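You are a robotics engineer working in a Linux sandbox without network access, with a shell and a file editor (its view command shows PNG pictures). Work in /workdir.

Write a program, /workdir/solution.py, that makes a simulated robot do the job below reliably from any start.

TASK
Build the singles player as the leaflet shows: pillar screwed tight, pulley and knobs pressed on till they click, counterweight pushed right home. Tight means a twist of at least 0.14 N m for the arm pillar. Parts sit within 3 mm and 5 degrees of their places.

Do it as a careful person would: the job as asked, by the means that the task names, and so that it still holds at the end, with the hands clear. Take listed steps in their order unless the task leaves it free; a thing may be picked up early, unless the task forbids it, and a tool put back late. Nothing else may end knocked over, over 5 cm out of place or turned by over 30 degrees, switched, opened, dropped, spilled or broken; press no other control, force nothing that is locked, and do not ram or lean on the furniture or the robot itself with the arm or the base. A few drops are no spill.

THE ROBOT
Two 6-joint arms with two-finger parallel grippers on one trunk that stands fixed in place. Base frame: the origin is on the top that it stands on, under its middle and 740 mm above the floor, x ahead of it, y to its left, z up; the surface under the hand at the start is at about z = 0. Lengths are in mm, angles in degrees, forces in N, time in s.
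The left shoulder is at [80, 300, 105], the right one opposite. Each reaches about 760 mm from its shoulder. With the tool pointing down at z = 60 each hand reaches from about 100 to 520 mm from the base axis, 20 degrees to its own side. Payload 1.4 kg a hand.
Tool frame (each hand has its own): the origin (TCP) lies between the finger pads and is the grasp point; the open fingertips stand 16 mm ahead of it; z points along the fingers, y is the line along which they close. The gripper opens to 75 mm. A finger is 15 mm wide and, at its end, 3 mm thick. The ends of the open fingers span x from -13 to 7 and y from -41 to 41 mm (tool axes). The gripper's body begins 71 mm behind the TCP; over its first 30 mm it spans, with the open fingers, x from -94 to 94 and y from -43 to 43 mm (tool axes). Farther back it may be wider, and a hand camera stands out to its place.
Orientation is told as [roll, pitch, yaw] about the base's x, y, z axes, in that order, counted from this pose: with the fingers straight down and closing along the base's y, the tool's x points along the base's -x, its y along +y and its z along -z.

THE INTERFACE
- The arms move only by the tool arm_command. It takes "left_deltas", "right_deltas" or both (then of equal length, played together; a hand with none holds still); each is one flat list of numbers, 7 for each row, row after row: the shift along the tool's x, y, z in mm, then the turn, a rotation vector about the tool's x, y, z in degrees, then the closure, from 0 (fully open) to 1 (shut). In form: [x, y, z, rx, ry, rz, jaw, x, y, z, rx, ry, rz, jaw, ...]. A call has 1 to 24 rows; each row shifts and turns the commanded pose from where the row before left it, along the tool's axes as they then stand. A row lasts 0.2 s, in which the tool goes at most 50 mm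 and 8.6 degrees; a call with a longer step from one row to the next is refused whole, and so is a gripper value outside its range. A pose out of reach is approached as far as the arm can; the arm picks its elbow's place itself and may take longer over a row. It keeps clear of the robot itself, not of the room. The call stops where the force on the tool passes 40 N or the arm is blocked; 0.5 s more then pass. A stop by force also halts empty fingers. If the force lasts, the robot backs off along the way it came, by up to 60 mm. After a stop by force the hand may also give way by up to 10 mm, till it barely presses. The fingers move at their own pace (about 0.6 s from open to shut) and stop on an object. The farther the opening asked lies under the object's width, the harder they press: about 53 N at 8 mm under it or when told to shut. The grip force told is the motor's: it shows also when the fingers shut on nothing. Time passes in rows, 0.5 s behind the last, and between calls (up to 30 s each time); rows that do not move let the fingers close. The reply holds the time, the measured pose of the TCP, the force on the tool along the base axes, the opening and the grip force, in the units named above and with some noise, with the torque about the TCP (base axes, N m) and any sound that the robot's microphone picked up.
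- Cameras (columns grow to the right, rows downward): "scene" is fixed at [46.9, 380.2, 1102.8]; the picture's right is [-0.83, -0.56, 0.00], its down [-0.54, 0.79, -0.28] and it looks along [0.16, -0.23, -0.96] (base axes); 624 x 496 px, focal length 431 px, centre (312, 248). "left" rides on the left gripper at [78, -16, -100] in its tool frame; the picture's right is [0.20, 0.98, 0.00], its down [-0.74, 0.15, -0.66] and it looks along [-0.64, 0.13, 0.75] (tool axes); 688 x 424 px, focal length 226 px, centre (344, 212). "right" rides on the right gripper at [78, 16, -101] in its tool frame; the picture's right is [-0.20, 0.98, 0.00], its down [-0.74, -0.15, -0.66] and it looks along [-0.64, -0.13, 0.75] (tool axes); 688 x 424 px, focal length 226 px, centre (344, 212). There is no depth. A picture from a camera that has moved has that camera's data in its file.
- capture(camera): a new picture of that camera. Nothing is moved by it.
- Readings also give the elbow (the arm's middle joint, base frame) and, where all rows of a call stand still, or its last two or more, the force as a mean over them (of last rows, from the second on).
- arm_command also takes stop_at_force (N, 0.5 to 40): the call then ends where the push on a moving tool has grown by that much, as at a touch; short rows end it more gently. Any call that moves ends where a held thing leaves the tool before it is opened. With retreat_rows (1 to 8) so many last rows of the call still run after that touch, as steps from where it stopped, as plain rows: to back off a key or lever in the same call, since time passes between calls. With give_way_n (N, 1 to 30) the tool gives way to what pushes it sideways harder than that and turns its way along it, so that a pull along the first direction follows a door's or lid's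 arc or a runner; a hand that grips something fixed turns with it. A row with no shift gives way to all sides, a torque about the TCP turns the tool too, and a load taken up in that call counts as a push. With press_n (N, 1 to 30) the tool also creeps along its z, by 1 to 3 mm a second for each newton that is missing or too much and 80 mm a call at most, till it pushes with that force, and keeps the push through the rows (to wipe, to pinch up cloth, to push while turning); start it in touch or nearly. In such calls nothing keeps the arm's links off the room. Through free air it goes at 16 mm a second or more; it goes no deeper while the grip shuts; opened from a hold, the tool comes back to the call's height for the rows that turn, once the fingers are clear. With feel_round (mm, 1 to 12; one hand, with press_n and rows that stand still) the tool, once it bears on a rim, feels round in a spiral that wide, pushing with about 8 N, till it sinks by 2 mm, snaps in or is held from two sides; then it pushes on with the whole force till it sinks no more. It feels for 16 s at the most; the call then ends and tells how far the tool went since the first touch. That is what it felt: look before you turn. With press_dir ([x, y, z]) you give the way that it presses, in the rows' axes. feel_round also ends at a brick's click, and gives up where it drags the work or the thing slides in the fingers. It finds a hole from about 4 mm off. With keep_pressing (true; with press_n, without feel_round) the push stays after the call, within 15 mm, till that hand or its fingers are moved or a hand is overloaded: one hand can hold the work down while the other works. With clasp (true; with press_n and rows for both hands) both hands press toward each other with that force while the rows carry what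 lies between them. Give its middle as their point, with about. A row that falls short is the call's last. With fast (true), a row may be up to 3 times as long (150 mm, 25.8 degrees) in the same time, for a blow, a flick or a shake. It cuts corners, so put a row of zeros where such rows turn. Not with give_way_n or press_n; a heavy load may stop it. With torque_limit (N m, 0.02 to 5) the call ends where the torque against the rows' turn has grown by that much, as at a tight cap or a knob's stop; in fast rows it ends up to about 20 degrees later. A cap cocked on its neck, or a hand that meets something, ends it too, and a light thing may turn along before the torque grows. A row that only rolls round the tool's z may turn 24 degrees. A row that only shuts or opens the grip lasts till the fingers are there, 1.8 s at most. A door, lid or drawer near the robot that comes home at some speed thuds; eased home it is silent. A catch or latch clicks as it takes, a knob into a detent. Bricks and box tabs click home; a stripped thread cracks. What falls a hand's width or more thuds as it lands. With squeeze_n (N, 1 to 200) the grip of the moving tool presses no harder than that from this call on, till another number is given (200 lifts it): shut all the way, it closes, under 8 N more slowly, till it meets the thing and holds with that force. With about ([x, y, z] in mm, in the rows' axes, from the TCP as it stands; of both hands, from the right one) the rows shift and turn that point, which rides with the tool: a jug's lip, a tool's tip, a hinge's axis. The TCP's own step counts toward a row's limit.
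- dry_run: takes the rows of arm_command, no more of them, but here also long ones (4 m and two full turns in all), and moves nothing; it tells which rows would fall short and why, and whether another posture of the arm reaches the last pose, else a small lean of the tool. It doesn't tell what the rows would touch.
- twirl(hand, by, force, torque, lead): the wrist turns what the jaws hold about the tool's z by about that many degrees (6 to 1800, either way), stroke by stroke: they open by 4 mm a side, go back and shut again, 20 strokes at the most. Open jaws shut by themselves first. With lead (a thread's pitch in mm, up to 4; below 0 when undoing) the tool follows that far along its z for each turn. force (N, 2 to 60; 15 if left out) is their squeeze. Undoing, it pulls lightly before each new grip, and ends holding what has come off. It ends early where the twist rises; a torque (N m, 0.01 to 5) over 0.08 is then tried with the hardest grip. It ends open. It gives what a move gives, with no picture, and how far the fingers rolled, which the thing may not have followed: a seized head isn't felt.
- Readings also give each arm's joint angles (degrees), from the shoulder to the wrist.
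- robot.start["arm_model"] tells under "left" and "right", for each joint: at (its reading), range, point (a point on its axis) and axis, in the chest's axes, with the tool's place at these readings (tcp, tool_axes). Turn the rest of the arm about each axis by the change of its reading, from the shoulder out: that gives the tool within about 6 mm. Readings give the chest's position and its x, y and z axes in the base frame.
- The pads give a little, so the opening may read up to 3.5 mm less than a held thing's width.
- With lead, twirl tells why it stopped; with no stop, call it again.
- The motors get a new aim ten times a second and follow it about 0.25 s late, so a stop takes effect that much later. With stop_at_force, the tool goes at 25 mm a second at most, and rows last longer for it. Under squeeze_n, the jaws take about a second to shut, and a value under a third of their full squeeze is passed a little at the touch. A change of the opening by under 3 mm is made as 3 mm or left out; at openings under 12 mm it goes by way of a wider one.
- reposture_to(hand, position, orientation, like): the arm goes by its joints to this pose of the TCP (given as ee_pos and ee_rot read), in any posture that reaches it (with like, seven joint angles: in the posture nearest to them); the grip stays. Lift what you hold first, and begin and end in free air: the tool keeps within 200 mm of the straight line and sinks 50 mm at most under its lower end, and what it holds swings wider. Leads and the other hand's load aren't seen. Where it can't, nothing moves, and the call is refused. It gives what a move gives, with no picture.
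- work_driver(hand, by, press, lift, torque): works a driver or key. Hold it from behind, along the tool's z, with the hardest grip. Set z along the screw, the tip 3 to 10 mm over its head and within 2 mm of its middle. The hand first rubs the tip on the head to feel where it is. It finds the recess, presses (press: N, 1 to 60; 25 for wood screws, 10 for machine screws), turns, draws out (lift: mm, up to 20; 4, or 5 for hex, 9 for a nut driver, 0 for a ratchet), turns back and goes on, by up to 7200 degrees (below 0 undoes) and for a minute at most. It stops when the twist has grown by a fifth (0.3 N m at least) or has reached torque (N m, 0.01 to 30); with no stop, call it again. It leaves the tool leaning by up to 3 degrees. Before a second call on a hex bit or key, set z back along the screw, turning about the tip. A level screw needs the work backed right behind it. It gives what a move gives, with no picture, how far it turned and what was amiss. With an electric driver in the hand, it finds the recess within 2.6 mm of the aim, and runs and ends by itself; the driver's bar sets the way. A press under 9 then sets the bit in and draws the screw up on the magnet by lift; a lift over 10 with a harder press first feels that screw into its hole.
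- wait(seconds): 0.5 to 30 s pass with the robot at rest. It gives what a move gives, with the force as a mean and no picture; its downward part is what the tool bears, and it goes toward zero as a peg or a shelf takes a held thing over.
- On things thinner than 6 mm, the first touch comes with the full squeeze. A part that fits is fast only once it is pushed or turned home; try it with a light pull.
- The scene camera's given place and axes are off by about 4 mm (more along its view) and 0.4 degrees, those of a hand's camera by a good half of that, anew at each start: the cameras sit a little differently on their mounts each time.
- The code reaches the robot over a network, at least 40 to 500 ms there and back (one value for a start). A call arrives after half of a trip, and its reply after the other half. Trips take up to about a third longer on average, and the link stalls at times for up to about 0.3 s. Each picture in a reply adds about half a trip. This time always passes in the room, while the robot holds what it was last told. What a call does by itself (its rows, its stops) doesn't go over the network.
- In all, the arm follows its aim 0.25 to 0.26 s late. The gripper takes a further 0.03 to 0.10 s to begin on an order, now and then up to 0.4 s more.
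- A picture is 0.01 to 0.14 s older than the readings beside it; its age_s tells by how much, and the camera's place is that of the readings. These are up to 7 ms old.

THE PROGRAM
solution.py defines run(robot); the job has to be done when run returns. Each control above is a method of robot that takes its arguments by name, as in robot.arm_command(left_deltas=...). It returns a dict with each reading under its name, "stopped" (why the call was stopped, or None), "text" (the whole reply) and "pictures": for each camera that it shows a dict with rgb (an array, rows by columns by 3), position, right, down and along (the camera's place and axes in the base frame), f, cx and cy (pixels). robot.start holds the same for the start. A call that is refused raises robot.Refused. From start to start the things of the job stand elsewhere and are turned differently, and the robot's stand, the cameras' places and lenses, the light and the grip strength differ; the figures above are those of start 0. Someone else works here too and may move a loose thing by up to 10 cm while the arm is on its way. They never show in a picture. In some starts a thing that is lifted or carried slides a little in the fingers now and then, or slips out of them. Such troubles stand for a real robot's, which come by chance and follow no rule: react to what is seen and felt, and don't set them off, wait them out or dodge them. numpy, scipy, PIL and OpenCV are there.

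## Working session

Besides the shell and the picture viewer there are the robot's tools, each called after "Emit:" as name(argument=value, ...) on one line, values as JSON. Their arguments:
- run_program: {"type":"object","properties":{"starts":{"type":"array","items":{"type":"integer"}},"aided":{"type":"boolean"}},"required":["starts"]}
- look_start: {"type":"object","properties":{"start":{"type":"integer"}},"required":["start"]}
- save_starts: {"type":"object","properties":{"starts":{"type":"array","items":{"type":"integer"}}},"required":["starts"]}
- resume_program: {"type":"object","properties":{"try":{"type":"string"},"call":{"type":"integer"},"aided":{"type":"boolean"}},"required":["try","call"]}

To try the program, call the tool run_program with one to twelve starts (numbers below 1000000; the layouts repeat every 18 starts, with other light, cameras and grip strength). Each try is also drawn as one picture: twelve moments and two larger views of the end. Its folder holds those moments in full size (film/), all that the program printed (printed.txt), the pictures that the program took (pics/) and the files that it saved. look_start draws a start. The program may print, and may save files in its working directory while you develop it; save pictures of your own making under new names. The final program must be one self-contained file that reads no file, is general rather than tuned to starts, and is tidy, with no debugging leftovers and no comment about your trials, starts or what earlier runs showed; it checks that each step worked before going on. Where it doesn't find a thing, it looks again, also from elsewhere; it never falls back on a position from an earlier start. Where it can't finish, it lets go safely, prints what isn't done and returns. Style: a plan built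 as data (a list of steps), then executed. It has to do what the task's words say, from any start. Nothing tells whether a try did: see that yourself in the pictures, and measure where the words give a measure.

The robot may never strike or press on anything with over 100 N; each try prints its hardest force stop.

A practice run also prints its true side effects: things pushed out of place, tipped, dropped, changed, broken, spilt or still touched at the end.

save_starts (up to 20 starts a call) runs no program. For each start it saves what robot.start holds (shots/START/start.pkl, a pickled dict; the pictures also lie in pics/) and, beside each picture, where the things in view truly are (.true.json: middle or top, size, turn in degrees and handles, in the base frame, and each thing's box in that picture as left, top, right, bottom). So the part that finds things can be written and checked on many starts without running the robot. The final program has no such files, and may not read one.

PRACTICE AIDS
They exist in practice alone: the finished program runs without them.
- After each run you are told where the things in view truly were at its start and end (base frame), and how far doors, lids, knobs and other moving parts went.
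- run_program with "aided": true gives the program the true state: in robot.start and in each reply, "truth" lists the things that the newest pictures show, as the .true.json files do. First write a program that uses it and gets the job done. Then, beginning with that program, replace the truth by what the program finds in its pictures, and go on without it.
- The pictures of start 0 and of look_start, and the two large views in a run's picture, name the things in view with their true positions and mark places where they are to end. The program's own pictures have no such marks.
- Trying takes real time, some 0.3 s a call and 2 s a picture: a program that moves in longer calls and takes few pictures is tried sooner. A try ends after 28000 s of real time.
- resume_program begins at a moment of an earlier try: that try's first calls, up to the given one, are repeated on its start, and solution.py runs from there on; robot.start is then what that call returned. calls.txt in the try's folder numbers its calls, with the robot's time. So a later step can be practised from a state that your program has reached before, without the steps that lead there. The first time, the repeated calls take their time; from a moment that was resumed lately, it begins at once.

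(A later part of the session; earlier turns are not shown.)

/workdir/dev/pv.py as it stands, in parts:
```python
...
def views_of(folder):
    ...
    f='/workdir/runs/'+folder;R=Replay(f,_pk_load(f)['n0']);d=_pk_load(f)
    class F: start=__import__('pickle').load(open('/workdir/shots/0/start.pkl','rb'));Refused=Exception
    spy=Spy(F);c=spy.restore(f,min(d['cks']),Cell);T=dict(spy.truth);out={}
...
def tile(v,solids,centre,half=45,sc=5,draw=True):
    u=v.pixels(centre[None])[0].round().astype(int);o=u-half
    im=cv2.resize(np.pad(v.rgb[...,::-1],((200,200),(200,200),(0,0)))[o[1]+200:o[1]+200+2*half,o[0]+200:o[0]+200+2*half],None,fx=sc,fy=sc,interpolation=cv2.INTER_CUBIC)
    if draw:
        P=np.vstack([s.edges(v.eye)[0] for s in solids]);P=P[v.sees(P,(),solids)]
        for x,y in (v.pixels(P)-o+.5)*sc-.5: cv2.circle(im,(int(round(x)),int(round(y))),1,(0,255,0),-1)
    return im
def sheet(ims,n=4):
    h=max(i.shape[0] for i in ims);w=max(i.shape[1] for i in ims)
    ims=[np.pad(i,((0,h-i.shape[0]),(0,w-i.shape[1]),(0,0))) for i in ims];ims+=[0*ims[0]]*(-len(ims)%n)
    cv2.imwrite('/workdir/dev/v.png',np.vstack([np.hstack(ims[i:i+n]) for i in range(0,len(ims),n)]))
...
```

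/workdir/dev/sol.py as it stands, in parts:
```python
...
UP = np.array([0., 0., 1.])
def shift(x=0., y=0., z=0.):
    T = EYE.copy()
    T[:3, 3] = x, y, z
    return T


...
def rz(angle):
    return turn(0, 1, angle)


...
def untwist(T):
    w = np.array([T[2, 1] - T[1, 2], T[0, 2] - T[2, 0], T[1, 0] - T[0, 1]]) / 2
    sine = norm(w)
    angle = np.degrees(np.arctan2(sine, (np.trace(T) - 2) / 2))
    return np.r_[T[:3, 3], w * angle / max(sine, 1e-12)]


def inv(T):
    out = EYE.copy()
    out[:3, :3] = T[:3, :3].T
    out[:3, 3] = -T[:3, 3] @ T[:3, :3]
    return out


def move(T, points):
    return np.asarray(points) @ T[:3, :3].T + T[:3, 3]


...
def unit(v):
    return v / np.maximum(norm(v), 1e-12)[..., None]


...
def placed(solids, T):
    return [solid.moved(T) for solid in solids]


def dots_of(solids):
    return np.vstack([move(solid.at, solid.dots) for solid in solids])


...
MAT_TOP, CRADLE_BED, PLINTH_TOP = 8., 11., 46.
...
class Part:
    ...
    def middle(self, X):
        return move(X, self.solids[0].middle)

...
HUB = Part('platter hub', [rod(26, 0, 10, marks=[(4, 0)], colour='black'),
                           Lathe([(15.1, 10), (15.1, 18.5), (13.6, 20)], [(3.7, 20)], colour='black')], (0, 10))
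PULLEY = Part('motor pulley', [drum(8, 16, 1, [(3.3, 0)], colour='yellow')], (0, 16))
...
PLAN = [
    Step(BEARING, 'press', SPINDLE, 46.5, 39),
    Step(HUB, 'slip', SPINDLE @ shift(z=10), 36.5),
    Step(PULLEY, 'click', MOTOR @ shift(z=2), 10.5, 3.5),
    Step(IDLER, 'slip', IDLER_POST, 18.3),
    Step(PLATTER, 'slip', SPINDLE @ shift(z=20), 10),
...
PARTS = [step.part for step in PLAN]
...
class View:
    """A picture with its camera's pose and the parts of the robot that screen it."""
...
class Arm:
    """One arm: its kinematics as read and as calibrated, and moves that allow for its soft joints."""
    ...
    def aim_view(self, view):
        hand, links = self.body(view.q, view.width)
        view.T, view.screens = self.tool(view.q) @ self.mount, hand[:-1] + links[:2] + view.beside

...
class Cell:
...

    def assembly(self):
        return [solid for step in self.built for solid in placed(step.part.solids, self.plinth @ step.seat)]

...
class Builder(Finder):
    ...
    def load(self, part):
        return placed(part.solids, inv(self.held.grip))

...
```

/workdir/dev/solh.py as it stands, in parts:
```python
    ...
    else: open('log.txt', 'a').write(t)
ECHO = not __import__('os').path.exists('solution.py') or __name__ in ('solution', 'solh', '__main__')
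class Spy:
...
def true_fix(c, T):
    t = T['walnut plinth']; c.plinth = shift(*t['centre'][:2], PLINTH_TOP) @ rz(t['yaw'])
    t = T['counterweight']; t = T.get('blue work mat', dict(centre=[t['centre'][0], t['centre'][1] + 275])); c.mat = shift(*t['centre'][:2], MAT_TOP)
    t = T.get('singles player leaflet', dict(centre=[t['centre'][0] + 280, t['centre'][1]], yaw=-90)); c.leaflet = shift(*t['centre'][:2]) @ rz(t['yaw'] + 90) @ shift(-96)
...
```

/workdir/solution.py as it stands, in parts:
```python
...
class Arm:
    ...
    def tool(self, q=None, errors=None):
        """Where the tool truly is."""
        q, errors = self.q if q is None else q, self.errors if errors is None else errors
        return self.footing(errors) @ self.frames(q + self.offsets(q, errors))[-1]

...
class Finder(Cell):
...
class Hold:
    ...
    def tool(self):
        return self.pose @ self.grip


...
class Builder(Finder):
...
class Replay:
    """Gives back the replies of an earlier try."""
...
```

```bash
cd /workdir && ls runs | tail -12; cut -c1-230 runs/017_start31/log.txt | grep -v "^\[.*find" | head -150
```

```text
016_start20
016_start23
016_start25
017_start27
017_start28
017_start29
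017_start30
017_start31
017_start32
017_start33
017_start34
017_start35
gauge [1.66 1.01 0.   0.   0.   0.31] [ 0.6  0.1 -0.4  2.5  2.3 -5.   0.4  0.1  0.4  9.4 -6.1 -4.4 -0.1 -0.7] [ 0.5  0.7  0.4  0.   2.3 -1.4  0.5  0.1  0.4  3.6  4.2  0.7  0.2 -1.2]
== checkpoint 85: built 0
[85 t230] plan brass bearing left final cost [0. 0.] q [-62.  11. 114.  46.  88.   3.] [  6.   1. 117.  53.  87.   1.]
[89 t254] study bearing merit [0.88 0.83] change [-0.4  1.2 -0.5  0.   0.   0. ] at [206. 555.  13.] 0  TRUE [205.0, 551.0, 13.0] yaw -81.0 tilt 0
[92 t258] grasp left lean 8 width -2.0 miss [-0.3 -0.3  0.1  0.2  0.2  0.1]
[94 t259]   held sup 0.81 204 slid [ 0.5  0.2 -1.7  0.   0.   0. ] 
[96 t264]   held sup 0.79 204 slid [ 0.8  0.3 -2.2  0.   0.   0. ]  TRUE rel[-0.5 -0.4 58. ] yaw -152.0 tilt 1
[96 t264]   seat sup [0.78] [ 0.5 -0.6  0.3  0.1  0.  -0.1]
[98 t266]   held sup 0.79 204 slid [ 0.8  0.3 -2.2  0.   0.   0. ]  TRUE rel[ 0.7 -1.2 51. ] yaw -152.0 tilt 0
[98 t266]   seat sup [0.77] [ 0.4  0.  -0.1  0.1  0.   0. ]
    [105] push 4 short 42.1 miss [ -4.5   0.3 -41.1  -0.1  -0.5  -0.2] f [ 1.  1. 13.] 
   [107] arm_command press_n=8 feel_round=4 : the left tool went since the first touch: [0.2, 1.0, -4.5]
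    [110] push 4 short 36.4 miss [ -4.1   0.3 -35.6   0.1  -0.6  -0.1] f [ 1.  1. 13.] 
[110 t296] enter 36.4 of 46.5
    [122] push 30 short 0.7 miss [ 5.1  0.2  4.6 -0.1 -0.5  0.2] f [-4.  1. 32.] 
[126 t315]   seat sup [0.8] [ 0.6 -0.3  0.4  0.   0.   0. ]
[126 t315] check bearing merit [0.75 0.7 ] [-0.2 -0.3  1.2  0.3 -0.5  0. ] fast False  TRUE rel[-0.5 -0.4  0. ] yaw -153.0 tilt 1 plinth [358.0, 252.0] -11.0
== checkpoint 126: built 1
[132 t315] plan platter hub left final cost [0. 0.] q [-65. -17. 143.  45.  90.  15.] [  6.   0. 115.  56.  87.   1.]
[135 t322] study hub merit [0.81 0.73] change [-0.9  2.   0.6  0.   0.   0. ] at [140. 445.   5.] 0  TRUE [139.0, 441.0, 10.0] yaw 37.0 tilt 0
[138 t327] grasp left lean 8 width -1.6 miss [ 1.4  0.8  0.1 -0.1  0.4  0. ]
[140 t329]   held sup 0.71 441 slid [-0.1  0.3 -1.   0.   0.   0. ] 
[143 t334]   held sup 0.73 444 slid [-2.1 -0.3  4.   0.   0.   0. ]  TRUE rel[ 7.5  0.2 40. ] yaw -58.0 tilt 1
[143 t334]   seat sup [0.79] [ 0.5 -0.6  0.   0.   0.1 -0.1]
[145 t336]   held sup 0.72 444 slid [-2.1 -0.3  4.   0.   0.   0. ]  TRUE rel[ 3.6 -0.6 40. ] yaw -58.0 tilt 1
[145 t336]   seat sup [0.8] [0.8 0.  0.4 0.1 0.1 0. ]
    [153] push 4 short 40.5 miss [ -5.   -0.5 -39.6  -0.1  -0.8   0.1] f [ 0.  1. 13.] 
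   [155] arm_command press_n=8 feel_round=4 : the left tool went since the first touch: [-0.1, 0.2, -0.2]
    [158] push 4 short 40.4 miss [ -5.9   0.3 -39.3  -0.2  -0.8  -0.1] f [ 0.  0. 12.] 
[158 t366] enter 40.4 of 36.5
[161 t368]   held sup 0.7 444 slid [-2.5 -0.2  4.3  0.   0.1  0. ]  TRUE rel[ 2.6 -0.8 39. ] yaw -58.0 tilt 1
[161 t368]   seat sup [0.79] [0.5 0.6 0.  0.  0.1 0.3]
[163 t370]   held sup 0.72 444 slid [-2.5 -0.2  4.4  0.   0.1  0. ]  TRUE rel[ 1.5  0.  38. ] yaw -58.0 tilt 2
[163 t370]   seat sup [0.8] [0.4 0.7 0.1 0.  0.1 0.3]
    [170] push 4 short 3.1 miss [ 2.1 -1.1 -2.6 -0.1 -0.2  0. ] f [ 2.  0. 11.] 
[170 t380] enter 3.1 of 36.5
    [173] push 12 short 3.3 miss [ 2.9 -0.7 -2.2 -0.1 -0.6 -0.1] f [ 1. -1. 16.] 
[177 t387]   seat sup [0.81] [0.6 0.4 0.2 0.  0.  0.2]
[177 t387] check hub merit [0.72 0.59] [-0.3 -0.1  0.6  0.6  0.2  0. ] fast False  TRUE rel[-0.5 -0.4  0. ] yaw -58.0 tilt 1 plinth [358.0, 252.0] -11.0
== checkpoint 177: built 2
[178 t387] plan motor pulley left final cost [0. 0.] q [-93.   2. 125.  42.  88.   2.] [ -9.  -8. 124.  55.  89.  16.]
[181 t395] study pulley merit [0.84 0.77] change [-0.4  1.3  0.6  0.   0.   0. ] at [ 53. 547.   9.] 0  TRUE [54.0, 543.0, 8.0] yaw 23.0 tilt 0
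[184 t399] grasp left lean 7 width -1.6 miss [-0.2  0.3 -0.3 -0.2  0.3 -0.3]
[186 t400]   held sup 0.85 88 slid [ 0.7  0.1 -2.1  0.   0.   0. ] 
[188 t405]   held sup 0.77 88 slid [ 1.1  0.  -2.6  0.   0.   0. ]  TRUE rel[-4.1 -3.9 21. ] yaw -48.0 tilt 1
[188 t405]   seat sup [0.71] [ 0.7  0.3  0.7  0.3  0.1 -0.1]
[190 t406]   held sup 0.76 88 slid [ 1.1  0.1 -2.5  0.   0.   0. ]  TRUE rel[ 1.4 -0.8 15. ] yaw -49.0 tilt 1
[190 t406]   seat sup [0.72] [0.3 1.  0.5 0.3 0.1 0. ]
    [195] push 4 short 2.4 miss [ 0.6 -1.2 -2.2 -0.1 -0.4  0.2] f [3. 1. 6.] 
[195 t413] enter 2.4 of 10.5
   [200] arm_command : heard: snap
    [200] push 30 short 2.5 miss [ 1.7 -0.5  0.3  0.   0.   0.2] f [ 0.  2. 21.] SNAP
[204 t422]   seat sup [0.71] [0.6 0.2 0.8 0.2 0.1 0. ]
[204 t422] check pulley merit [0.84 0.77] [-0.3 -0.3  0.5 -0.2  0.4  0. ] fast True  TRUE rel[-0.6 -1.2  0. ] yaw -49.0 tilt 0 plinth [358.0, 252.0] -11.0
== checkpoint 204: built 3
[210 t422] plan idler wheel left final cost [0. 0.] q [68. 26. 94. 51. 86. -2.] [  1.  -6. 123.  55.  83. -34.]
[212 t429] study wheel merit [0.9  0.86] change [ 0.  -1.4  0.5  0.   0.   0. ] at [206. -49.  16.] 0  TRUE [206.0, -48.0, 17.0] yaw -10.0 tilt 0
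[215 t434] grasp left lean 7 width -1.6 miss [-0.3  0.3  0.6 -0.1 -0.1  0.3]
[217 t436]   held sup 0.84 151 slid [-0.6  0.4  0.1  0.   0.   0. ] 
[219 t441]   held sup 0.79 154 slid [-0.2  0.6 -0.4  0.   0.   0. ]  TRUE rel[-1.4  0.3 31.5] yaw 24.0 tilt 0
[219 t441]   seat sup [0.8] [0.6 0.4 0.5 0.2 0.1 0.2]
[221 t443]   held sup 0.81 154 slid [-0.2  0.6 -0.4  0.   0.   0. ]  TRUE rel[-0.2 -0.5 26.5] yaw 24.0 tilt 0
[221 t443]   seat sup [0.8] [ 0.6 -0.8  0.5  0.2  0.2 -0.1]
    [231] push 4 short 1.8 miss [ 0.6  1.2 -1.4 -0.2 -0.3  0.1] f [2. 0. 6.] 
[231 t454] enter 1.8 of 18.3
    [235] push 12 short 1.9 miss [ 0.6  0.3  0.2  0.2 -0.2  0.4] f [-1.  2. 17.] 
[239 t462]   seat sup [0.76] [ 0.9 -0.4  1.   0.3  0.1 -0.1]
[239 t462] check wheel merit [0.91 0.87] [-0.3  0.  -0.8 -0.2  1.   0. ] fast False  TRUE rel[-1.2 -0.7  0.5] yaw 24.0 tilt 0 plinth [358.0, 252.0] -11.0
== checkpoint 239: built 4
[239 t462] plan spoked platter left final cost [0. 0.] q [-41.  34.  82.  57.  83. -36.] [  6.   0. 113.  58.  87.   1.]
[241 t466] study platter merit [0.85 0.79] change [-0.6  1.2 -0.7  0.   0.   0.4] at [369. 568.  13.] 0  TRUE [368.0, 565.0, 13.0] yaw 89.0 tilt 0
[244 t471] grasp left lean 8 width -0.6 miss [ 0.8 -0.4  0.5  0.   0.  -0.1]
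[246 t473]   held sup 0.75 877 slid [ 0.1  0.5 -0.5 -0.1 -0.1  0. ] 
[248 t478]   held sup 0.73 879 slid [ 0.1  0.6 -0.5  0.  -0.1  0. ]  TRUE rel[-0.3 -1.4 20. ] yaw 79.0 tilt 0
[248 t478]   seat sup [0.75] [ 0.6 -0.2  0.1  0.1  0.   0. ]
[250 t480]   held sup 0.75 869 slid [ 0.1  0.5 -0.4  0.  -0.1  0. ]  TRUE rel[-0.3 -1.4 14. ] yaw 79.0 tilt 0
[250 t480]   seat sup [0.73] [0.9 0.3 0.9 0.1 0.1 0.1]
    [259] push 4 short -0.6 miss [ 0.6  1.3  0.8 -0.1  0.1  0.1] f [ 4. -1.  4.] 
[259 t490] enter -0.6 of 10
[263 t493]   seat sup [0.75] [0.6 0.7 0.5 0.  0.1 0.3]
[263 t493] check platter merit [0.85 0.8 ] [-0.3  0.3  0.2  0.4  0.1 -0.3] fast False  TRUE rel[-0.5 -0.4  0. ] yaw 79.0 tilt 0 plinth [358.0, 252.0] -11.0
== checkpoint 263: built 5
[272 t493] plan singles adapter left final cost [0. 0.] q [ 68.  -1. 129.  42.  88.  13.] [  6.  -1. 111.  60.  87.   1.]
[274 t499] study adapter merit [0.89 0.85] change [ 1.  -0.5 -0.2  0.   0.   0. ] at [153.  72.   7.] 0  TRUE [152.0, 73.0, 7.0] yaw -145.0 tilt 0
[277 t504] grasp left lean 7 width -1.4 miss [-0.2  1.   0.1  0.   0.   0.1]
[279 t505]   held sup 0.84 243 slid [-0.2  0.4 -0.6  0.   0.   0. ] 
[281 t510]   held sup 0.84 244 slid [ 0.   0.4 -0.8  0.   0.   0. ]  TRUE rel[ 1.3  1.  28. ] yaw -96.0 tilt 0
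[281 t510]   seat sup [0.75] [ 0.7  1.6 -0.1 -0.2  0.2  0.1]
[283 t511]   held sup 0.83 243 slid [-0.1  0.4 -0.8  0.   0.   0. ]  TRUE rel[ 0.1  1.8 24. ] yaw -95.0 tilt 0
[283 t511]   seat sup [0.77] [ 0.6  1.3  0.2 -0.3  0.1  0.1]
    [289] push 4 short -0.1 miss [ 0.5 -0.6  0.4 -0.2  0.  -0.1] f [ 2. -1.  9.] 
[289 t519] enter -0.1 of 16.5
[293 t522]   seat sup [0.81] [ 0.3  1.  -0.3 -0.3  0.1  0.1]
[293 t522] check adapter merit [0.84 0.85] [-0.2 -0.4  1.  -0.5  0.1  0. ] fast False  TRUE rel[-0.5 -0.4  0. ] yaw -95.0 tilt 0 plinth [358.0, 252.0] -11.0
== checkpoint 293: built 6
[293 t522] plan arm pillar left final cost [0.4 1.8] q [ 31.  45.  67.  44.  56. -46.] [-24.  32.  99.  53.  36.  88.]
[295 t528] study pillar merit [0.64 0.71] change [   1.2   -0.3   30.5 -177.2    0.8    0. ] at [479. -34.  23.] 90  TRUE [479.0, -46.0, 21.0] yaw 91.0 tilt 90
[301 t528] plan arm pillar right to [160.   0.   3.] cost [0.4 4.1] q [ 24.  39.  77.  44.  54. -56.] [ 46.  13. 128.  37.  50.  93.]
[306 t546] study pillar merit [0.76 0.7 ] change [0.7 0.  0.  0.1 0.  0. ] at [479. -34.  22.] 90  TRUE [479.0, -46.0, 21.0] yaw 91.0 tilt 90
[310 t552] grasp right lean 37 width -0.6 miss [ 1.6 -0.6  0.1  0.2 -0.1  0.4]
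[312 t553]   held sup 0.73 297 slid [ 0.4 -0.7 -0.2  0.   0.   0. ] 
[315 t562]   held sup 0.81 297 slid [ 0.2 -0.8  0.2  0.   0.   0. ] 
    [319] push 3 short 0.9 miss [ 1.3  1.9 -0.1  0.   0.6 -0.2] f [ 0. -2.  4.] 
[323 t571] study pillar merit [0.83 0.75] change [8.6 2.7 1.4 0.  0.  0. ] at [165.   1.  16.] 0  TRUE [166.0, 1.0, 27.0] yaw -43.0 tilt 0
[333 t571] plan arm pillar left final cost [0. 0.] q [ 70.  14. 111.  46.  88.  16.] [ 0. 32. 74. 64. 88.  9.]
[338 t588] study pillar merit [0.67 0.73] change [ 1.   1.3 -0.3  0.   0.   0. ] at [167.   1.  16.] 0  TRUE [166.0, 1.0, 27.0] yaw -43.0 tilt 0
[342 t593] grasp left lean 7 width -0.6 miss [-0.3 -0.1  1.3  0.  -0.1 -0.1]
[344 t595]   held sup 0.71 254 slid [ 0.9  0.2 -0.9  0.   0.   0. ] 
[346 t600]   held sup 0.79 254 slid [ 0.8  0.2 -0.8  0.   0.   0. ]  TRUE rel[ 0.2  1.  22. ] yaw 19.0 tilt 0
[346 t600]   seat sup [0.81] [-0.2  1.2 -0.4  0.  -0.1  0. ]
[348 t602]   held sup 0.76 254 slid [ 0.9  0.2 -0.9  0.   0.   0. ]  TRUE rel[ 0.  2. 17.] yaw 19.0 tilt 0
[348 t602]   seat sup [0.8] [-0.2  1.5  0.5  0.  -0.2  0.1]
    [356] push 4 short 11.5 miss [ -2.    1.7 -10.8   0.1  -0.3  -0.1] f [-2. -1.  7.] 
   [358] arm_command press_n=8 feel_round=4 : the left tool went since the first touch: [-0.2, 0.0, 0.1]
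    [361] push 4 short 4.4 miss [ 0.9 -2.  -4.4  0.1 -0.6  0. ] f [1. 0. 2.] 
[361 t632] enter 4.4 of 10.8
[365 t635]   seat sup [0.82] [-0.3  1.4 -0.2  0.3 -0.1  0. ]
[365 t635] check pillar merit [0.68 0.79] [-1.1 -0.5  5.4  0.2 -0.7  0. ] fast False  TRUE rel[-0.6 -0.2  4. ] yaw 19.0 tilt 0 plinth [358.0, 252.0] -11.0
[367 t639]   seat sup [0.74] [-0.4  1.3 -0.4 -0.2  0.   0.1]
[367 t639] check pillar merit [0.74 0.82] [-0.3 -0.8  5.1  0.7  0.1  0. ] fast False  TRUE rel[-0.6 -0.2  4. ] yaw 19.0 tilt 0 plinth [358.0, 252.0] -11.0
[374 t655] stroke 100 15 0.1 -> 100.0 False
[382 t670] stroke 100 15 0.1 -> 100.0 False
[387 t683] stroke 100 15 0.1 -> 100.0 False
[392 t696] stroke 100 15 0.1 -> 100.0 False
[398 t709] stroke 100 15 0.1 -> 100.0 False
[403 t722] stroke 100 15 0.1 -> 100.0 False
[408 t734] stroke 100 15 0.1 -> 100.0 False
[413 t748] stroke 100 15 0.1 -> 100.0 False
[418 t761] stroke 100 15 0.1 -> 100.0 False
[423 t775] stroke 100 15 0.1 -> 100.0 False
   [425] arm_command torque_limit=0.1 : stopped in row 12 (left hand): the torque grew by the amount asked; the commanded pose is now the measured one | STOPPED stopped in row 12 (left hand): the torque grew by the amount asked; t
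[428 t786] stroke 100 15 0.1 -> 75.0 True
   [431] arm_command torque_limit=0.3 : stopped in row 9 (left hand): the torque grew by the amount asked; the commanded pose is now the measured one | STOPPED stopped in row 9 (left hand): the torque grew by the amount asked; the
[435 t796] stroke 45 200 0.3 -> 17.5 True  TRUE rel[-0.6 -0.2  0. ] yaw 20.0 tilt 0 plinth [358.0, 252.0] -11.0
   [437] arm_command torque_limit=0.17 : stopped in row 3 (left hand): the torque grew by the amount asked; the commanded pose is now the measured one | STOPPED stopped in row 3 (left hand): the torque grew by the amount asked; th
[441 t802] stroke 25 200 0.17 -> 2.5 True  TRUE rel[-0.6 -0.2  0. ] yaw 20.0 tilt 0 plinth [358.0, 252.0] -11.0
[444 t806]   seat sup [0.77] [-1.7  1.1 -1.1 -0.3  0.3  0.2]
[444 t806] check pillar merit [0.78 0.81] [-0.4 -1.2  2.3  0.8 -0.1  0. ] fast True  TRUE rel[-0.6 -0.2  0. ] yaw 20.0 tilt 0 plinth [358.0, 252.0] -11.0
[446 t808]   seat sup [0.73] [-0.6 -0.7 -0.4 -0.2  0.1 -0.2]
[446 t808] check pillar merit [0.68 0.79] [-0.4 -1.1  2.2  1.   0.2  0. ] fast True  TRUE rel[-0.6 -0.2  0. ] yaw 20.0 tilt 0 plinth [358.0, 252.0] -11.0
[452 t814]   seat sup [0.76] [-1.3  0.  -0.9 -0.2  0.2 -0.1]
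[452 t814] check pillar merit [0.77 0.8 ] [-0.5 -1.2  2.7  0.7  0.   0. ] fast True  TRUE rel[-0.6 -0.2  0. ] yaw 20.0 tilt 0 plinth [358.0, 252.0] -11.0
[454 t817]   seat sup [0.75] [-0.3 -0.4  0.   0.   0.  -0.1]
[454 t817] check pillar merit [0.73 0.79] [-0.4 -1.1  2.1  0.9  0.   0. ] fast True  TRUE rel[-0.6 -0.2  0. ] yaw 20.0 tilt 0 plinth [358.0, 252.0] -11.0
[459 t822]   seat sup [0.77] [-1.3 -0.4 -0.8 -0.1  0.2  0. ]
[459 t822] check pillar merit [0.78 0.81] [-0.4 -1.1  2.1  0.6  0.1  0. ] fast True  TRUE rel[-0.6 -0.2  0. ] yaw 20.0 tilt 0 plinth [358.0, 252.0] -11.0
[461 t825]   seat sup [0.74] [-0.6  1.5  0.4 -0.2  0.   0.1]
[461 t825] check pillar merit [0.73 0.8 ] [-0.4 -1.   1.8  0.9  0.1  0. ] fast True  TRUE rel[-0.6 -0.2  0. ] yaw 20.0 tilt 0 plinth [358.0, 252.0] -11.0
[468 t832]   seat sup [0.75] [-1.2  1.3 -0.6 -0.2  0.2  0.2]
[468 t832] check pillar merit [0.76 0.79] [-0.5 -1.   2.3  0.8  0.1  0. ] fast True  TRUE rel[-0.6 -0.2  0. ] yaw 20.0 tilt 0 plinth [358.0, 252.0] -11.0
```

```bash
cd /workdir && cut -c1-200 runs/017_start31/log.txt | grep -v "^\[.*find" | sed -n '150,200p' | grep -v "seat sup"; echo ------; cut -c1-200 runs/017_start29/log.txt | grep -v "seat sup" | grep -E "TROUBLE|plan|enter|check|stroke|study" | head -70
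```

```text
[468 t832] check pillar merit [0.76 0.79] [-0.5 -1.   2.3  0.8  0.1  0. ] fast True  TRUE rel[-0.6 -0.2  0. ] yaw 20.0 tilt 0 plinth [358.0, 252.0] -11.0
[470 t834] check pillar merit [0.72 0.79] [-0.5 -1.2  2.4  1.1 -0.1  0. ] fast True  TRUE rel[-0.6 -0.2  0. ] yaw 20.0 tilt 0 plinth [358.0, 252.0] -11.0
[475 t840] check pillar merit [0.79 0.83] [-0.4 -0.9  2.1  0.6  0.1  0. ] fast True  TRUE rel[-0.6 -0.2  0. ] yaw 20.0 tilt 0 plinth [358.0, 252.0] -11.0
[477 t842] check pillar merit [0.74 0.8 ] [-0.5 -1.3  2.5  1.2 -0.2  0. ] fast True  TRUE rel[-0.6 -0.2  0. ] yaw 20.0 tilt 0 plinth [358.0, 252.0] -11.0
[482 t847] check pillar merit [0.77 0.8 ] [-0.4 -1.2  2.5  0.7  0.   0. ] fast True  TRUE rel[-0.6 -0.2  0. ] yaw 20.0 tilt 0 plinth [358.0, 252.0] -11.0
[484 t850] check pillar merit [0.74 0.79] [-0.4 -0.9  1.5  0.6  0.2  0. ] fast True  TRUE rel[-0.6 -0.2  0. ] yaw 20.0 tilt 0 plinth [358.0, 252.0] -11.0
[491 t857] check pillar merit [0.78 0.8 ] [-0.5 -1.1  2.5  0.6  0.1  0. ] fast True  TRUE rel[-0.6 -0.2  0. ] yaw 20.0 tilt 0 plinth [358.0, 252.0] -11.0
[493 t859] check pillar merit [0.73 0.8 ] [-0.4 -1.   2.   0.7  0.   0. ] fast True  TRUE rel[-0.6 -0.2  0. ] yaw 20.0 tilt 0 plinth [358.0, 252.0] -11.0
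[498 t865] check pillar merit [0.78 0.81] [-0.4 -1.1  2.4  0.7  0.1  0. ] fast True  TRUE rel[-0.6 -0.2  0. ] yaw 20.0 tilt 0 plinth [358.0, 252.0] -11.0
[500 t867] check pillar merit [0.77 0.8 ] [-0.4 -1.2  2.   0.8  0.   0. ] fast True  TRUE rel[-0.6 -0.2  0. ] yaw 20.0 tilt 0 plinth [358.0, 252.0] -11.0
[506 t873] check pillar merit [0.77 0.81] [-0.4 -1.   2.3  0.6  0.   0. ] fast True  TRUE rel[-0.6 -0.2  0. ] yaw 20.0 tilt 0 plinth [358.0, 252.0] -11.0
[508 t876] check pillar merit [0.74 0.78] [-0.3 -1.2  2.   1.  -0.1  0. ] fast True  TRUE rel[-0.6 -0.2  0. ] yaw 20.0 tilt 0 plinth [358.0, 252.0] -11.0
[513 t881] check pillar merit [0.77 0.8 ] [-0.4 -0.9  1.9  0.6  0.2  0. ] fast True  TRUE rel[-0.6 -0.2  0. ] yaw 20.0 tilt 0 plinth [358.0, 252.0] -11.0
== checkpoint 513: built 7
[513 t881] plan arm rest left final cost [0.3 0.2] q [ 41.  51.  49.  55.  66. -36.] [ 13.   9. 107.  32.  89.   8.]
[516 t892] study rest merit [0.82 0.75] change [-2.4 -3.1 -2.8  0.   0.  -3.6] at [454. -92.  27.] 0  TRUE [451.0, -89.0, 32.0] yaw -90.0 tilt 0
[524 t900] grasp left lean 30 width -0.6 miss [ 0.7  1.1  1.   0.3 -0.7 -0.1]
------
== checkpoint 79: built 0
[144 t245] plan brass bearing right final cost [0.1 0.1] q [ 72. -16. 143.  56.  90.  26.] [ -3.  16. 100.  67.  90.  82.]
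[148 t309] study bearing merit [0.85 0.79] change [-0.1  0.8 -1.9  0.   0.   0. ] at [  74. -157.    5.] 0  TRUE [68.0, -163.0, 5.0] yaw 46.0 tilt 0
[150 t313] TROUBLE brass bearing the right arm was stopped: None
[227 t316] plan brass bearing right final cost [0.2 0.2] q [ 74.  -6. 138.  59.  88.  13.] [ -7.  18. 100.  67.  83.  78.]
[230 t352] study bearing merit [0.85 0.79] change [-1.4 -0.7 -0.1  0.   0.   0. ] at [  73. -158.    5.] 0  TRUE [68.0, -163.0, 5.0] yaw 46.0 tilt 0
[251 t403] enter 40.0 of 46.5
[267 t427] check bearing merit [0.78 0.72] [ 0.4 -1.2  2.9  0.3 -0.1  0. ] fast False  TRUE rel[-0.3 -1.4  1. ] yaw -98.0 tilt 2 plinth [344.0, -262.0] 169.0
[269 t434] check bearing merit [0.77 0.75] [ 0.7 -0.3  1.6 -0.4  1.1  0. ] fast False  TRUE rel[-0.3 -1.4  1. ] yaw -98.0 tilt 2 plinth [344.0, -262.0] 169.0
[284 t457] check bearing merit [0.77 0.76] [ 0.9 -0.2  1.3 -0.3  0.2  0. ] fast False  TRUE rel[-0.3 -1.4  0. ] yaw -99.0 tilt 0 plinth [344.0, -262.0] 169.0
== checkpoint 284: built 1
[285 t457] plan platter hub right final cost [0. 0.] q [60. 32. 86. 51. 90. -1.] [  5.  10. 105.  54.  90.  -1.]
[287 t464] study hub merit [0.79 0.71] change [ 1.   0.9 -0.8  0.   0.   0. ] at [263.  76.  13.] 0  TRUE [260.0, 70.0, 18.0] yaw -91.0 tilt 0
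[307 t497] enter 0.2 of 36.5
[311 t502] check hub merit [0.75 0.66] [ 0.2  0.2  0.5  0.  -0.1  0. ] fast False  TRUE rel[-0.5 -0.4  0. ] yaw -146.0 tilt 0 plinth [344.0, -262.0] 169.0
== checkpoint 311: built 2
[314 t502] plan motor pulley right final cost [0. 0.] q [67. 29. 90. 49. 92.  6.] [-5. 19. 95. 54. 92.  5.]
[316 t510] study pulley merit [0.86 0.82] change [0.5 1.9 0.1 0.  0.  0. ] at [213.  86.  16.] 0  TRUE [210.0, 79.0, 16.0] yaw 103.0 tilt 0
[329 t533] enter 2.5 of 10.5
[338 t546] check pulley merit [0.84 0.76] [ 0.4 -0.3  0.5  0.1 -0.2  0. ] fast True  TRUE rel[-0.6 -1.2  0. ] yaw 32.0 tilt 0 plinth [344.0, -262.0] 169.0
== checkpoint 338: built 3
[338 t546] TROUBLE idler wheel no hand can get at the idler wheel or at its seat
[340 t550] TROUBLE idler wheel no hand can get at the idler wheel or at its seat
[341 t552] TROUBLE idler wheel no hand can get at the idler wheel or at its seat
[342 t554] TROUBLE idler wheel no hand can get at the idler wheel or at its seat
[343 t555] TROUBLE idler wheel no hand can get at the idler wheel or at its seat
[344 t557] TROUBLE idler wheel no hand can get at the idler wheel or at its seat
[345 t558] TROUBLE idler wheel no hand can get at the idler wheel or at its seat
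[346 t560] TROUBLE idler wheel no hand can get at the idler wheel or at its seat
[347 t562] TROUBLE idler wheel no hand can get at the idler wheel or at its seat
[348 t563] TROUBLE idler wheel no hand can get at the idler wheel or at its seat
[349 t564] TROUBLE idler wheel no hand can get at the idler wheel or at its seat
[350 t566] TROUBLE idler wheel no hand can get at the idler wheel or at its seat
[351 t567] TROUBLE idler wheel no hand can get at the idler wheel or at its seat
[352 t569] TROUBLE idler wheel no hand can get at the idler wheel or at its seat
[353 t570] TROUBLE idler wheel no hand can get at the idler wheel or at its seat
[354 t572] TROUBLE idler wheel no hand can get at the idler wheel or at its seat
[355 t574] TROUBLE idler wheel no hand can get at the idler wheel or at its seat
[356 t575] TROUBLE idler wheel no hand can get at the idler wheel or at its seat
[357 t577] TROUBLE idler wheel no hand can get at the idler wheel or at its seat
```

```bash
cd /workdir && cat > dev/ds.py <<'EOF'
"""replays a try with the solution it ran with and stores the close pictures"""
import sys,os,pickle,importlib.util
os.makedirs('/tmp/ds',exist_ok=True)
sol,runs=sys.argv[1],sys.argv[2:]
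for run in runs:
    os.chdir('/tmp/ds')
    spec=importlib.util.spec_from_file_location('solx',sol);S=importlib.util.module_from_spec(spec);sys.modules['solx']=S;spec.loader.exec_module(S)
    S.say=lambda *a,**k:None;S.print=lambda *a,**k:None
    R=S.Replay('/workdir/runs/'+run);out=[]
    def rec(c,kind,view,part,**k):
        out.append(dict(kind=kind,n=c.robot.n,part=part.name,arm=view.arm.name,q=view.q,width=view.width,rgb=view.rgb,names=view.names,T=view.T,f=view.focal,centre=view.centre,tool=view.arm.tool(view.q),errors=view.arm.errors,mount=view.arm.mount,
           plinth=c.plinth,mat=c.mat,leaflet=c.leaflet,loose={p.name:X for p,X in c.loose.items()},built=[s.part.name for s in c.built],truth=dict(c.robot.truth),taken=c.taken and (c.taken.grip,c.taken.pose),held=c.held and c.held.grip,**k))
    i0,s0,st0=S.Builder.inspect,S.Builder.sight_seat,S.Finder.study
    def insp(c,view,part,screens=()):
        rec(c,'both' if screens else 'held',view,part);r=i0(c,view,part,screens);out[-1]['est']=r.pose;return r
    def seat(c,view,step,screens):
        if not c.held: rec(c,'check',view,step.part)
        r=s0(c,view,step,screens);out[-1]['seat']=r;return r
    def study(c,view,part):
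        rec(c,'study',view,part);st0(c,view,part);out[-1]['est']=c.loose[part]
    S.Builder.inspect,S.Builder.sight_seat,S.Finder.study=insp,seat,study
    try: S.run(R)
    except BaseException as e: print(run,'ended',repr(e)[:80],R.i,len(R.log))
    pickle.dump(out,open(f'/workdir/dev/ds/{run}.pkl','wb'));print(run,len(out))
EOF
mkdir -p dev/ds dev/sols; cp solution.py dev/sols/017.py; ls runs/017_start27; export OMP_NUM_THREADS=1 OPENBLAS_NUM_THREADS=1
(python3 dev/ds.py /workdir/dev/sols/017.py 017_start31 017_start27 017_start28 017_start29 > /tmp/a 2>&1 & python3 dev/ds.py /workdir/dev/sols/017.py 017_start32 017_start30 017_start33 017_start34 017_start35 > /tmp/b 2>&1; wait; cat /tmp/a /tmp/b)
```

```text
calls.txt
data.pkl
film
film.png
log.txt
pics
printed.txt
solution.py
017_start31 ended TypeError("unsupported operand type(s) for -: 'NoneType' and 'float'") 525 525
017_start31 63
017_start27 5
017_start28 0
017_start29 18
017_start32 90
017_start30 0
017_start33 0
017_start34 5
017_start35 0
```

```bash
cd /workdir && cat > dev/de.py <<'EOF'
from pv import *
import pickle,glob
ARM={}
def load_ds(pattern='*'):
    class F: start=pickle.load(open('/workdir/shots/0/start.pkl','rb'));Refused=Exception
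    out=[]
    for f in sorted(glob.glob(f'/workdir/dev/ds/{pattern}.pkl')):
        for r in pickle.load(open(f,'rb')):
            arm=Arm(F,r['arm']);arm.errors,arm.mount,arm.q,arm.width=r['errors'],r['mount'],r['q'],r['width']
            v=View(dict(rgb=r['rgb'],position=[0,0,0],right=[1,0,0],down=[0,1,0],along=[0,0,1],f=r['f'],cx=r['centre'][0]+.5,cy=r['centre'][1]+.5),r['names'])
            v.arm,v.q,v.width,v.beside=arm,r['q'],r['width'],[];arm.aim_view(v)
            r['view'],r['run'],r['P']=v,f.split('/')[-1][:-4],next(p for p in PARTS if p.name==r['part']);r['step']=PLAN[PARTS.index(r['P'])]
            r['assembly']=[s for st in PLAN if st.part.name in r['built'] for s in placed(st.part.solids,r['plinth']@st.seat)]
            out.append(r)
    return out
def true_rel(r):
    T=r['truth'];t=T[r['part']];p=T['walnut plinth'];P=shift(*p['centre'][:2],PLINTH_TOP)@rz(p['yaw']);seat=P@r['step'].seat;D=dots_of(r['P'].solids)
    return (np.array(t['centre'])-move(seat,(D.min(0)+D.max(0))/2))@seat[:3,:3]
def est_rel(r,X,seat):
    D=dots_of(r['P'].solids);m=(D.min(0)+D.max(0))/2
    return (move(X,m)-move(seat,m))@seat[:3,:3]
if __name__=='__main__':
    D=load_ds()
    for i,r in enumerate(D):
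        if r['kind']=='both' and 'seat' in r:
            end=[x for x in D[i:] if x['run']==r['run'] and x['part']==r['part'] and x['kind']=='check']
            ref=true_rel(end[-1])*(1,1,0) if end else 0
            e=est_rel(r,r['est'],r['seat'])-(true_rel(r)-ref);e=r['seat'][:3,:3]@e
            T=r['tool'];fx=unit(T[:3,0]*(1,1,0));fy=np.cross(UP,fx)
            print(r['run'][-2:],r['n'],r['part'][-7:],'err x,y,z',np.array([e@fx,e@fy,e[2]]).round(1),'slid',untwist(inv(T)@r['est']@r['taken'][0])[:3].round(1))
EOF
python3 dev/de.py
```

```text
27 103 bearing err x,y,z [ 0.5 -0.3  0.8] slid [ 0.4  0.3 -0.8]
27 105 bearing err x,y,z [ 1.  -0.3  0.7] slid [ 0.3  0.3 -0.8]
29 239 bearing err x,y,z [ 0.9 -0.5 -0.1] slid [ 0.5 -0.3 -0.8]
29 241 bearing err x,y,z [ 1.3 -0.6  0.2] slid [ 0.4 -0.3 -0.7]
29 295 ter hub err x,y,z [-0.3  0.7 -0. ] slid [ 0.2 -0.5 -0.6]
29 297 ter hub err x,y,z [-0.8  0.8  0.4] slid [ 0.3 -0.5 -0.7]
29 323  pulley err x,y,z [ 2.8 -0.7  1.7] slid [ 2.1  0.2 -4. ]
29 325  pulley err x,y,z [ 1.3 -0.2  1.1] slid [ 1.6  0.1 -3. ]
31 96 bearing err x,y,z [1.5 0.3 1.6] slid [ 0.8  0.3 -2.2]
31 98 bearing err x,y,z [1.3 0.5 1.3] slid [ 0.8  0.3 -2.2]
31 143 ter hub err x,y,z [3.2 0.8 3.7] slid [-2.1 -0.3  4. ]
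31 145 ter hub err x,y,z [3.2 0.3 3.4] slid [-2.1 -0.3  4. ]
31 161 ter hub err x,y,z [2.8 0.  2.6] slid [-2.5 -0.2  4.3]
31 163 ter hub err x,y,z [2.3 0.2 2.6] slid [-2.5 -0.2  4.4]
31 188  pulley err x,y,z [1.1 0.4 0.5] slid [ 1.1 -0.  -2.6]
31 190  pulley err x,y,z [1.2 0.2 1.1] slid [ 1.1  0.1 -2.5]
31 219 r wheel err x,y,z [-0.1 -0.4 -1.1] slid [-0.2  0.6 -0.4]
31 221 r wheel err x,y,z [ 0.2 -0.3 -1.3] slid [-0.2  0.6 -0.4]
31 248 platter err x,y,z [-0.1 -0.4 -0. ] slid [ 0.1  0.6 -0.5]
31 250 platter err x,y,z [ 0.4 -0.6  0.1] slid [ 0.1  0.5 -0.4]
31 281 adapter err x,y,z [0.7 0.8 0.3] slid [-0.   0.4 -0.8]
31 283 adapter err x,y,z [0.4 0.6 0.2] slid [-0.1  0.4 -0.8]
31 346  pillar err x,y,z [1.1 0.3 0.6] slid [ 0.8  0.2 -0.8]
31 348  pillar err x,y,z [0.4 0.7 0.5] slid [ 0.9  0.2 -0.9]
32 114 bearing err x,y,z [0.3 0.7 0.8] slid [ 0.6  0.6 -1.4]
32 116 bearing err x,y,z [0.1 1.1 0.7] slid [ 0.6  0.5 -1.5]
32 168 ter hub err x,y,z [-1.2 -0.3 -0.1] slid [-0.5  0.4 -0.7]
32 170 ter hub err x,y,z [-0.5 -0.1  0.7] slid [-0.5  0.4 -0.7]
32 195  pulley err x,y,z [1.  0.1 1.6] slid [ 2.1  0.2 -2.9]
32 197  pulley err x,y,z [1.7 0.2 1.2] slid [ 2.5  0.  -3.6]
32 209  pulley err x,y,z [ 1.2 -0.5  1. ] slid [ 2.2  0.3 -3.2]
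32 211  pulley err x,y,z [ 2.1 -0.5  1.8] slid [ 2.2  0.2 -3.2]
32 224  pulley err x,y,z [ 1.6 -0.4  1.1] slid [ 2.3  0.1 -3.4]
32 226  pulley err x,y,z [ 1.4 -0.   1.8] slid [ 2.   0.1 -3.2]
32 240  pulley err x,y,z [ 1.6 -0.6  1.4] slid [ 2.4  0.  -3.7]
32 242  pulley err x,y,z [ 1.5 -0.4  2. ] slid [ 2.2  0.1 -3.5]
32 258  pulley err x,y,z [ 1.9 -0.1  1.7] slid [ 2.4  0.1 -3.8]
32 260  pulley err x,y,z [ 1.1 -0.8  1.7] slid [ 2.   0.3 -3.4]
32 276  pulley err x,y,z [ 1.3 -0.2  1.3] slid [ 2.2  0.  -3.7]
32 278  pulley err x,y,z [ 0.9 -0.3  2. ] slid [ 2.1  0.1 -3.6]
32 314  pulley err x,y,z [ 1.9 -0.2  1.7] slid [ 1.4  0.1 -2.3]
32 316  pulley err x,y,z [ 1.4 -0.7  1.3] slid [ 1.1  0.2 -1.9]
32 353 r wheel err x,y,z [0.8 0.5 1.1] slid [ 1.6  0.4 -3.3]
32 355 r wheel err x,y,z [ 0.8  0.4 -0.2] slid [ 1.3  0.5 -2.8]
32 369 r wheel err x,y,z [ 1.   0.1 -0.1] slid [ 1.2  0.5 -2.7]
32 371 r wheel err x,y,z [0.8 0.1 0.1] slid [ 1.1  0.5 -2.6]
32 387 r wheel err x,y,z [0.3 0.3 0. ] slid [ 1.1  0.3 -2.7]
32 389 r wheel err x,y,z [-0.1 -0.4 -0.3] slid [ 1.1  0.5 -2.6]
32 413 platter err x,y,z [ 0.2 -0.5 -0.1] slid [ 0.8  0.7 -0.1]
32 415 platter err x,y,z [-0.5 -0.3  0.1] slid [ 0.8  0.7 -0.1]
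32 444 adapter err x,y,z [0.1 0.7 0.9] slid [ 0.8  0.5 -1.3]
32 446 adapter err x,y,z [-0.5 -0.   0.7] slid [ 0.8  0.5 -1.4]
32 471  pillar err x,y,z [ 0.6 -1.4 -0.5] slid [0.5 0.6 0.5]
32 473  pillar err x,y,z [ 0.7 -1.6 -0.2] slid [0.5 0.6 0.7]
34 116 bearing err x,y,z [0.4 0.1 0.9] slid [ 0.8  0.3 -1.1]
34 118 bearing err x,y,z [0.5 0.1 1.3] slid [ 0.8  0.3 -1.2]
```

```bash
cd /workdir && cat > dev/de2.py <<'EOF'
from de import *
D=load_ds()
ims=[]
for run,n in (('29',325),('31',190),('32',211),('31',98),('31',145),('32',355)):
    r=next(r for r in D if r['run'][-2:]==run and r['n']==n)
    so=placed(r['P'].solids,r['est']);m=r['P'].middle(r['est']);h=32 if r['P'] is PULLEY else 48 if r['P'] is not HUB else 64
    ims+=[tile(r['view'],so,m,h,384//(2*h),False),tile(r['view'],so,m,h,384//(2*h))]
sheet(ims,4)
EOF
python3 dev/de2.py
```

```text
(no output)
```

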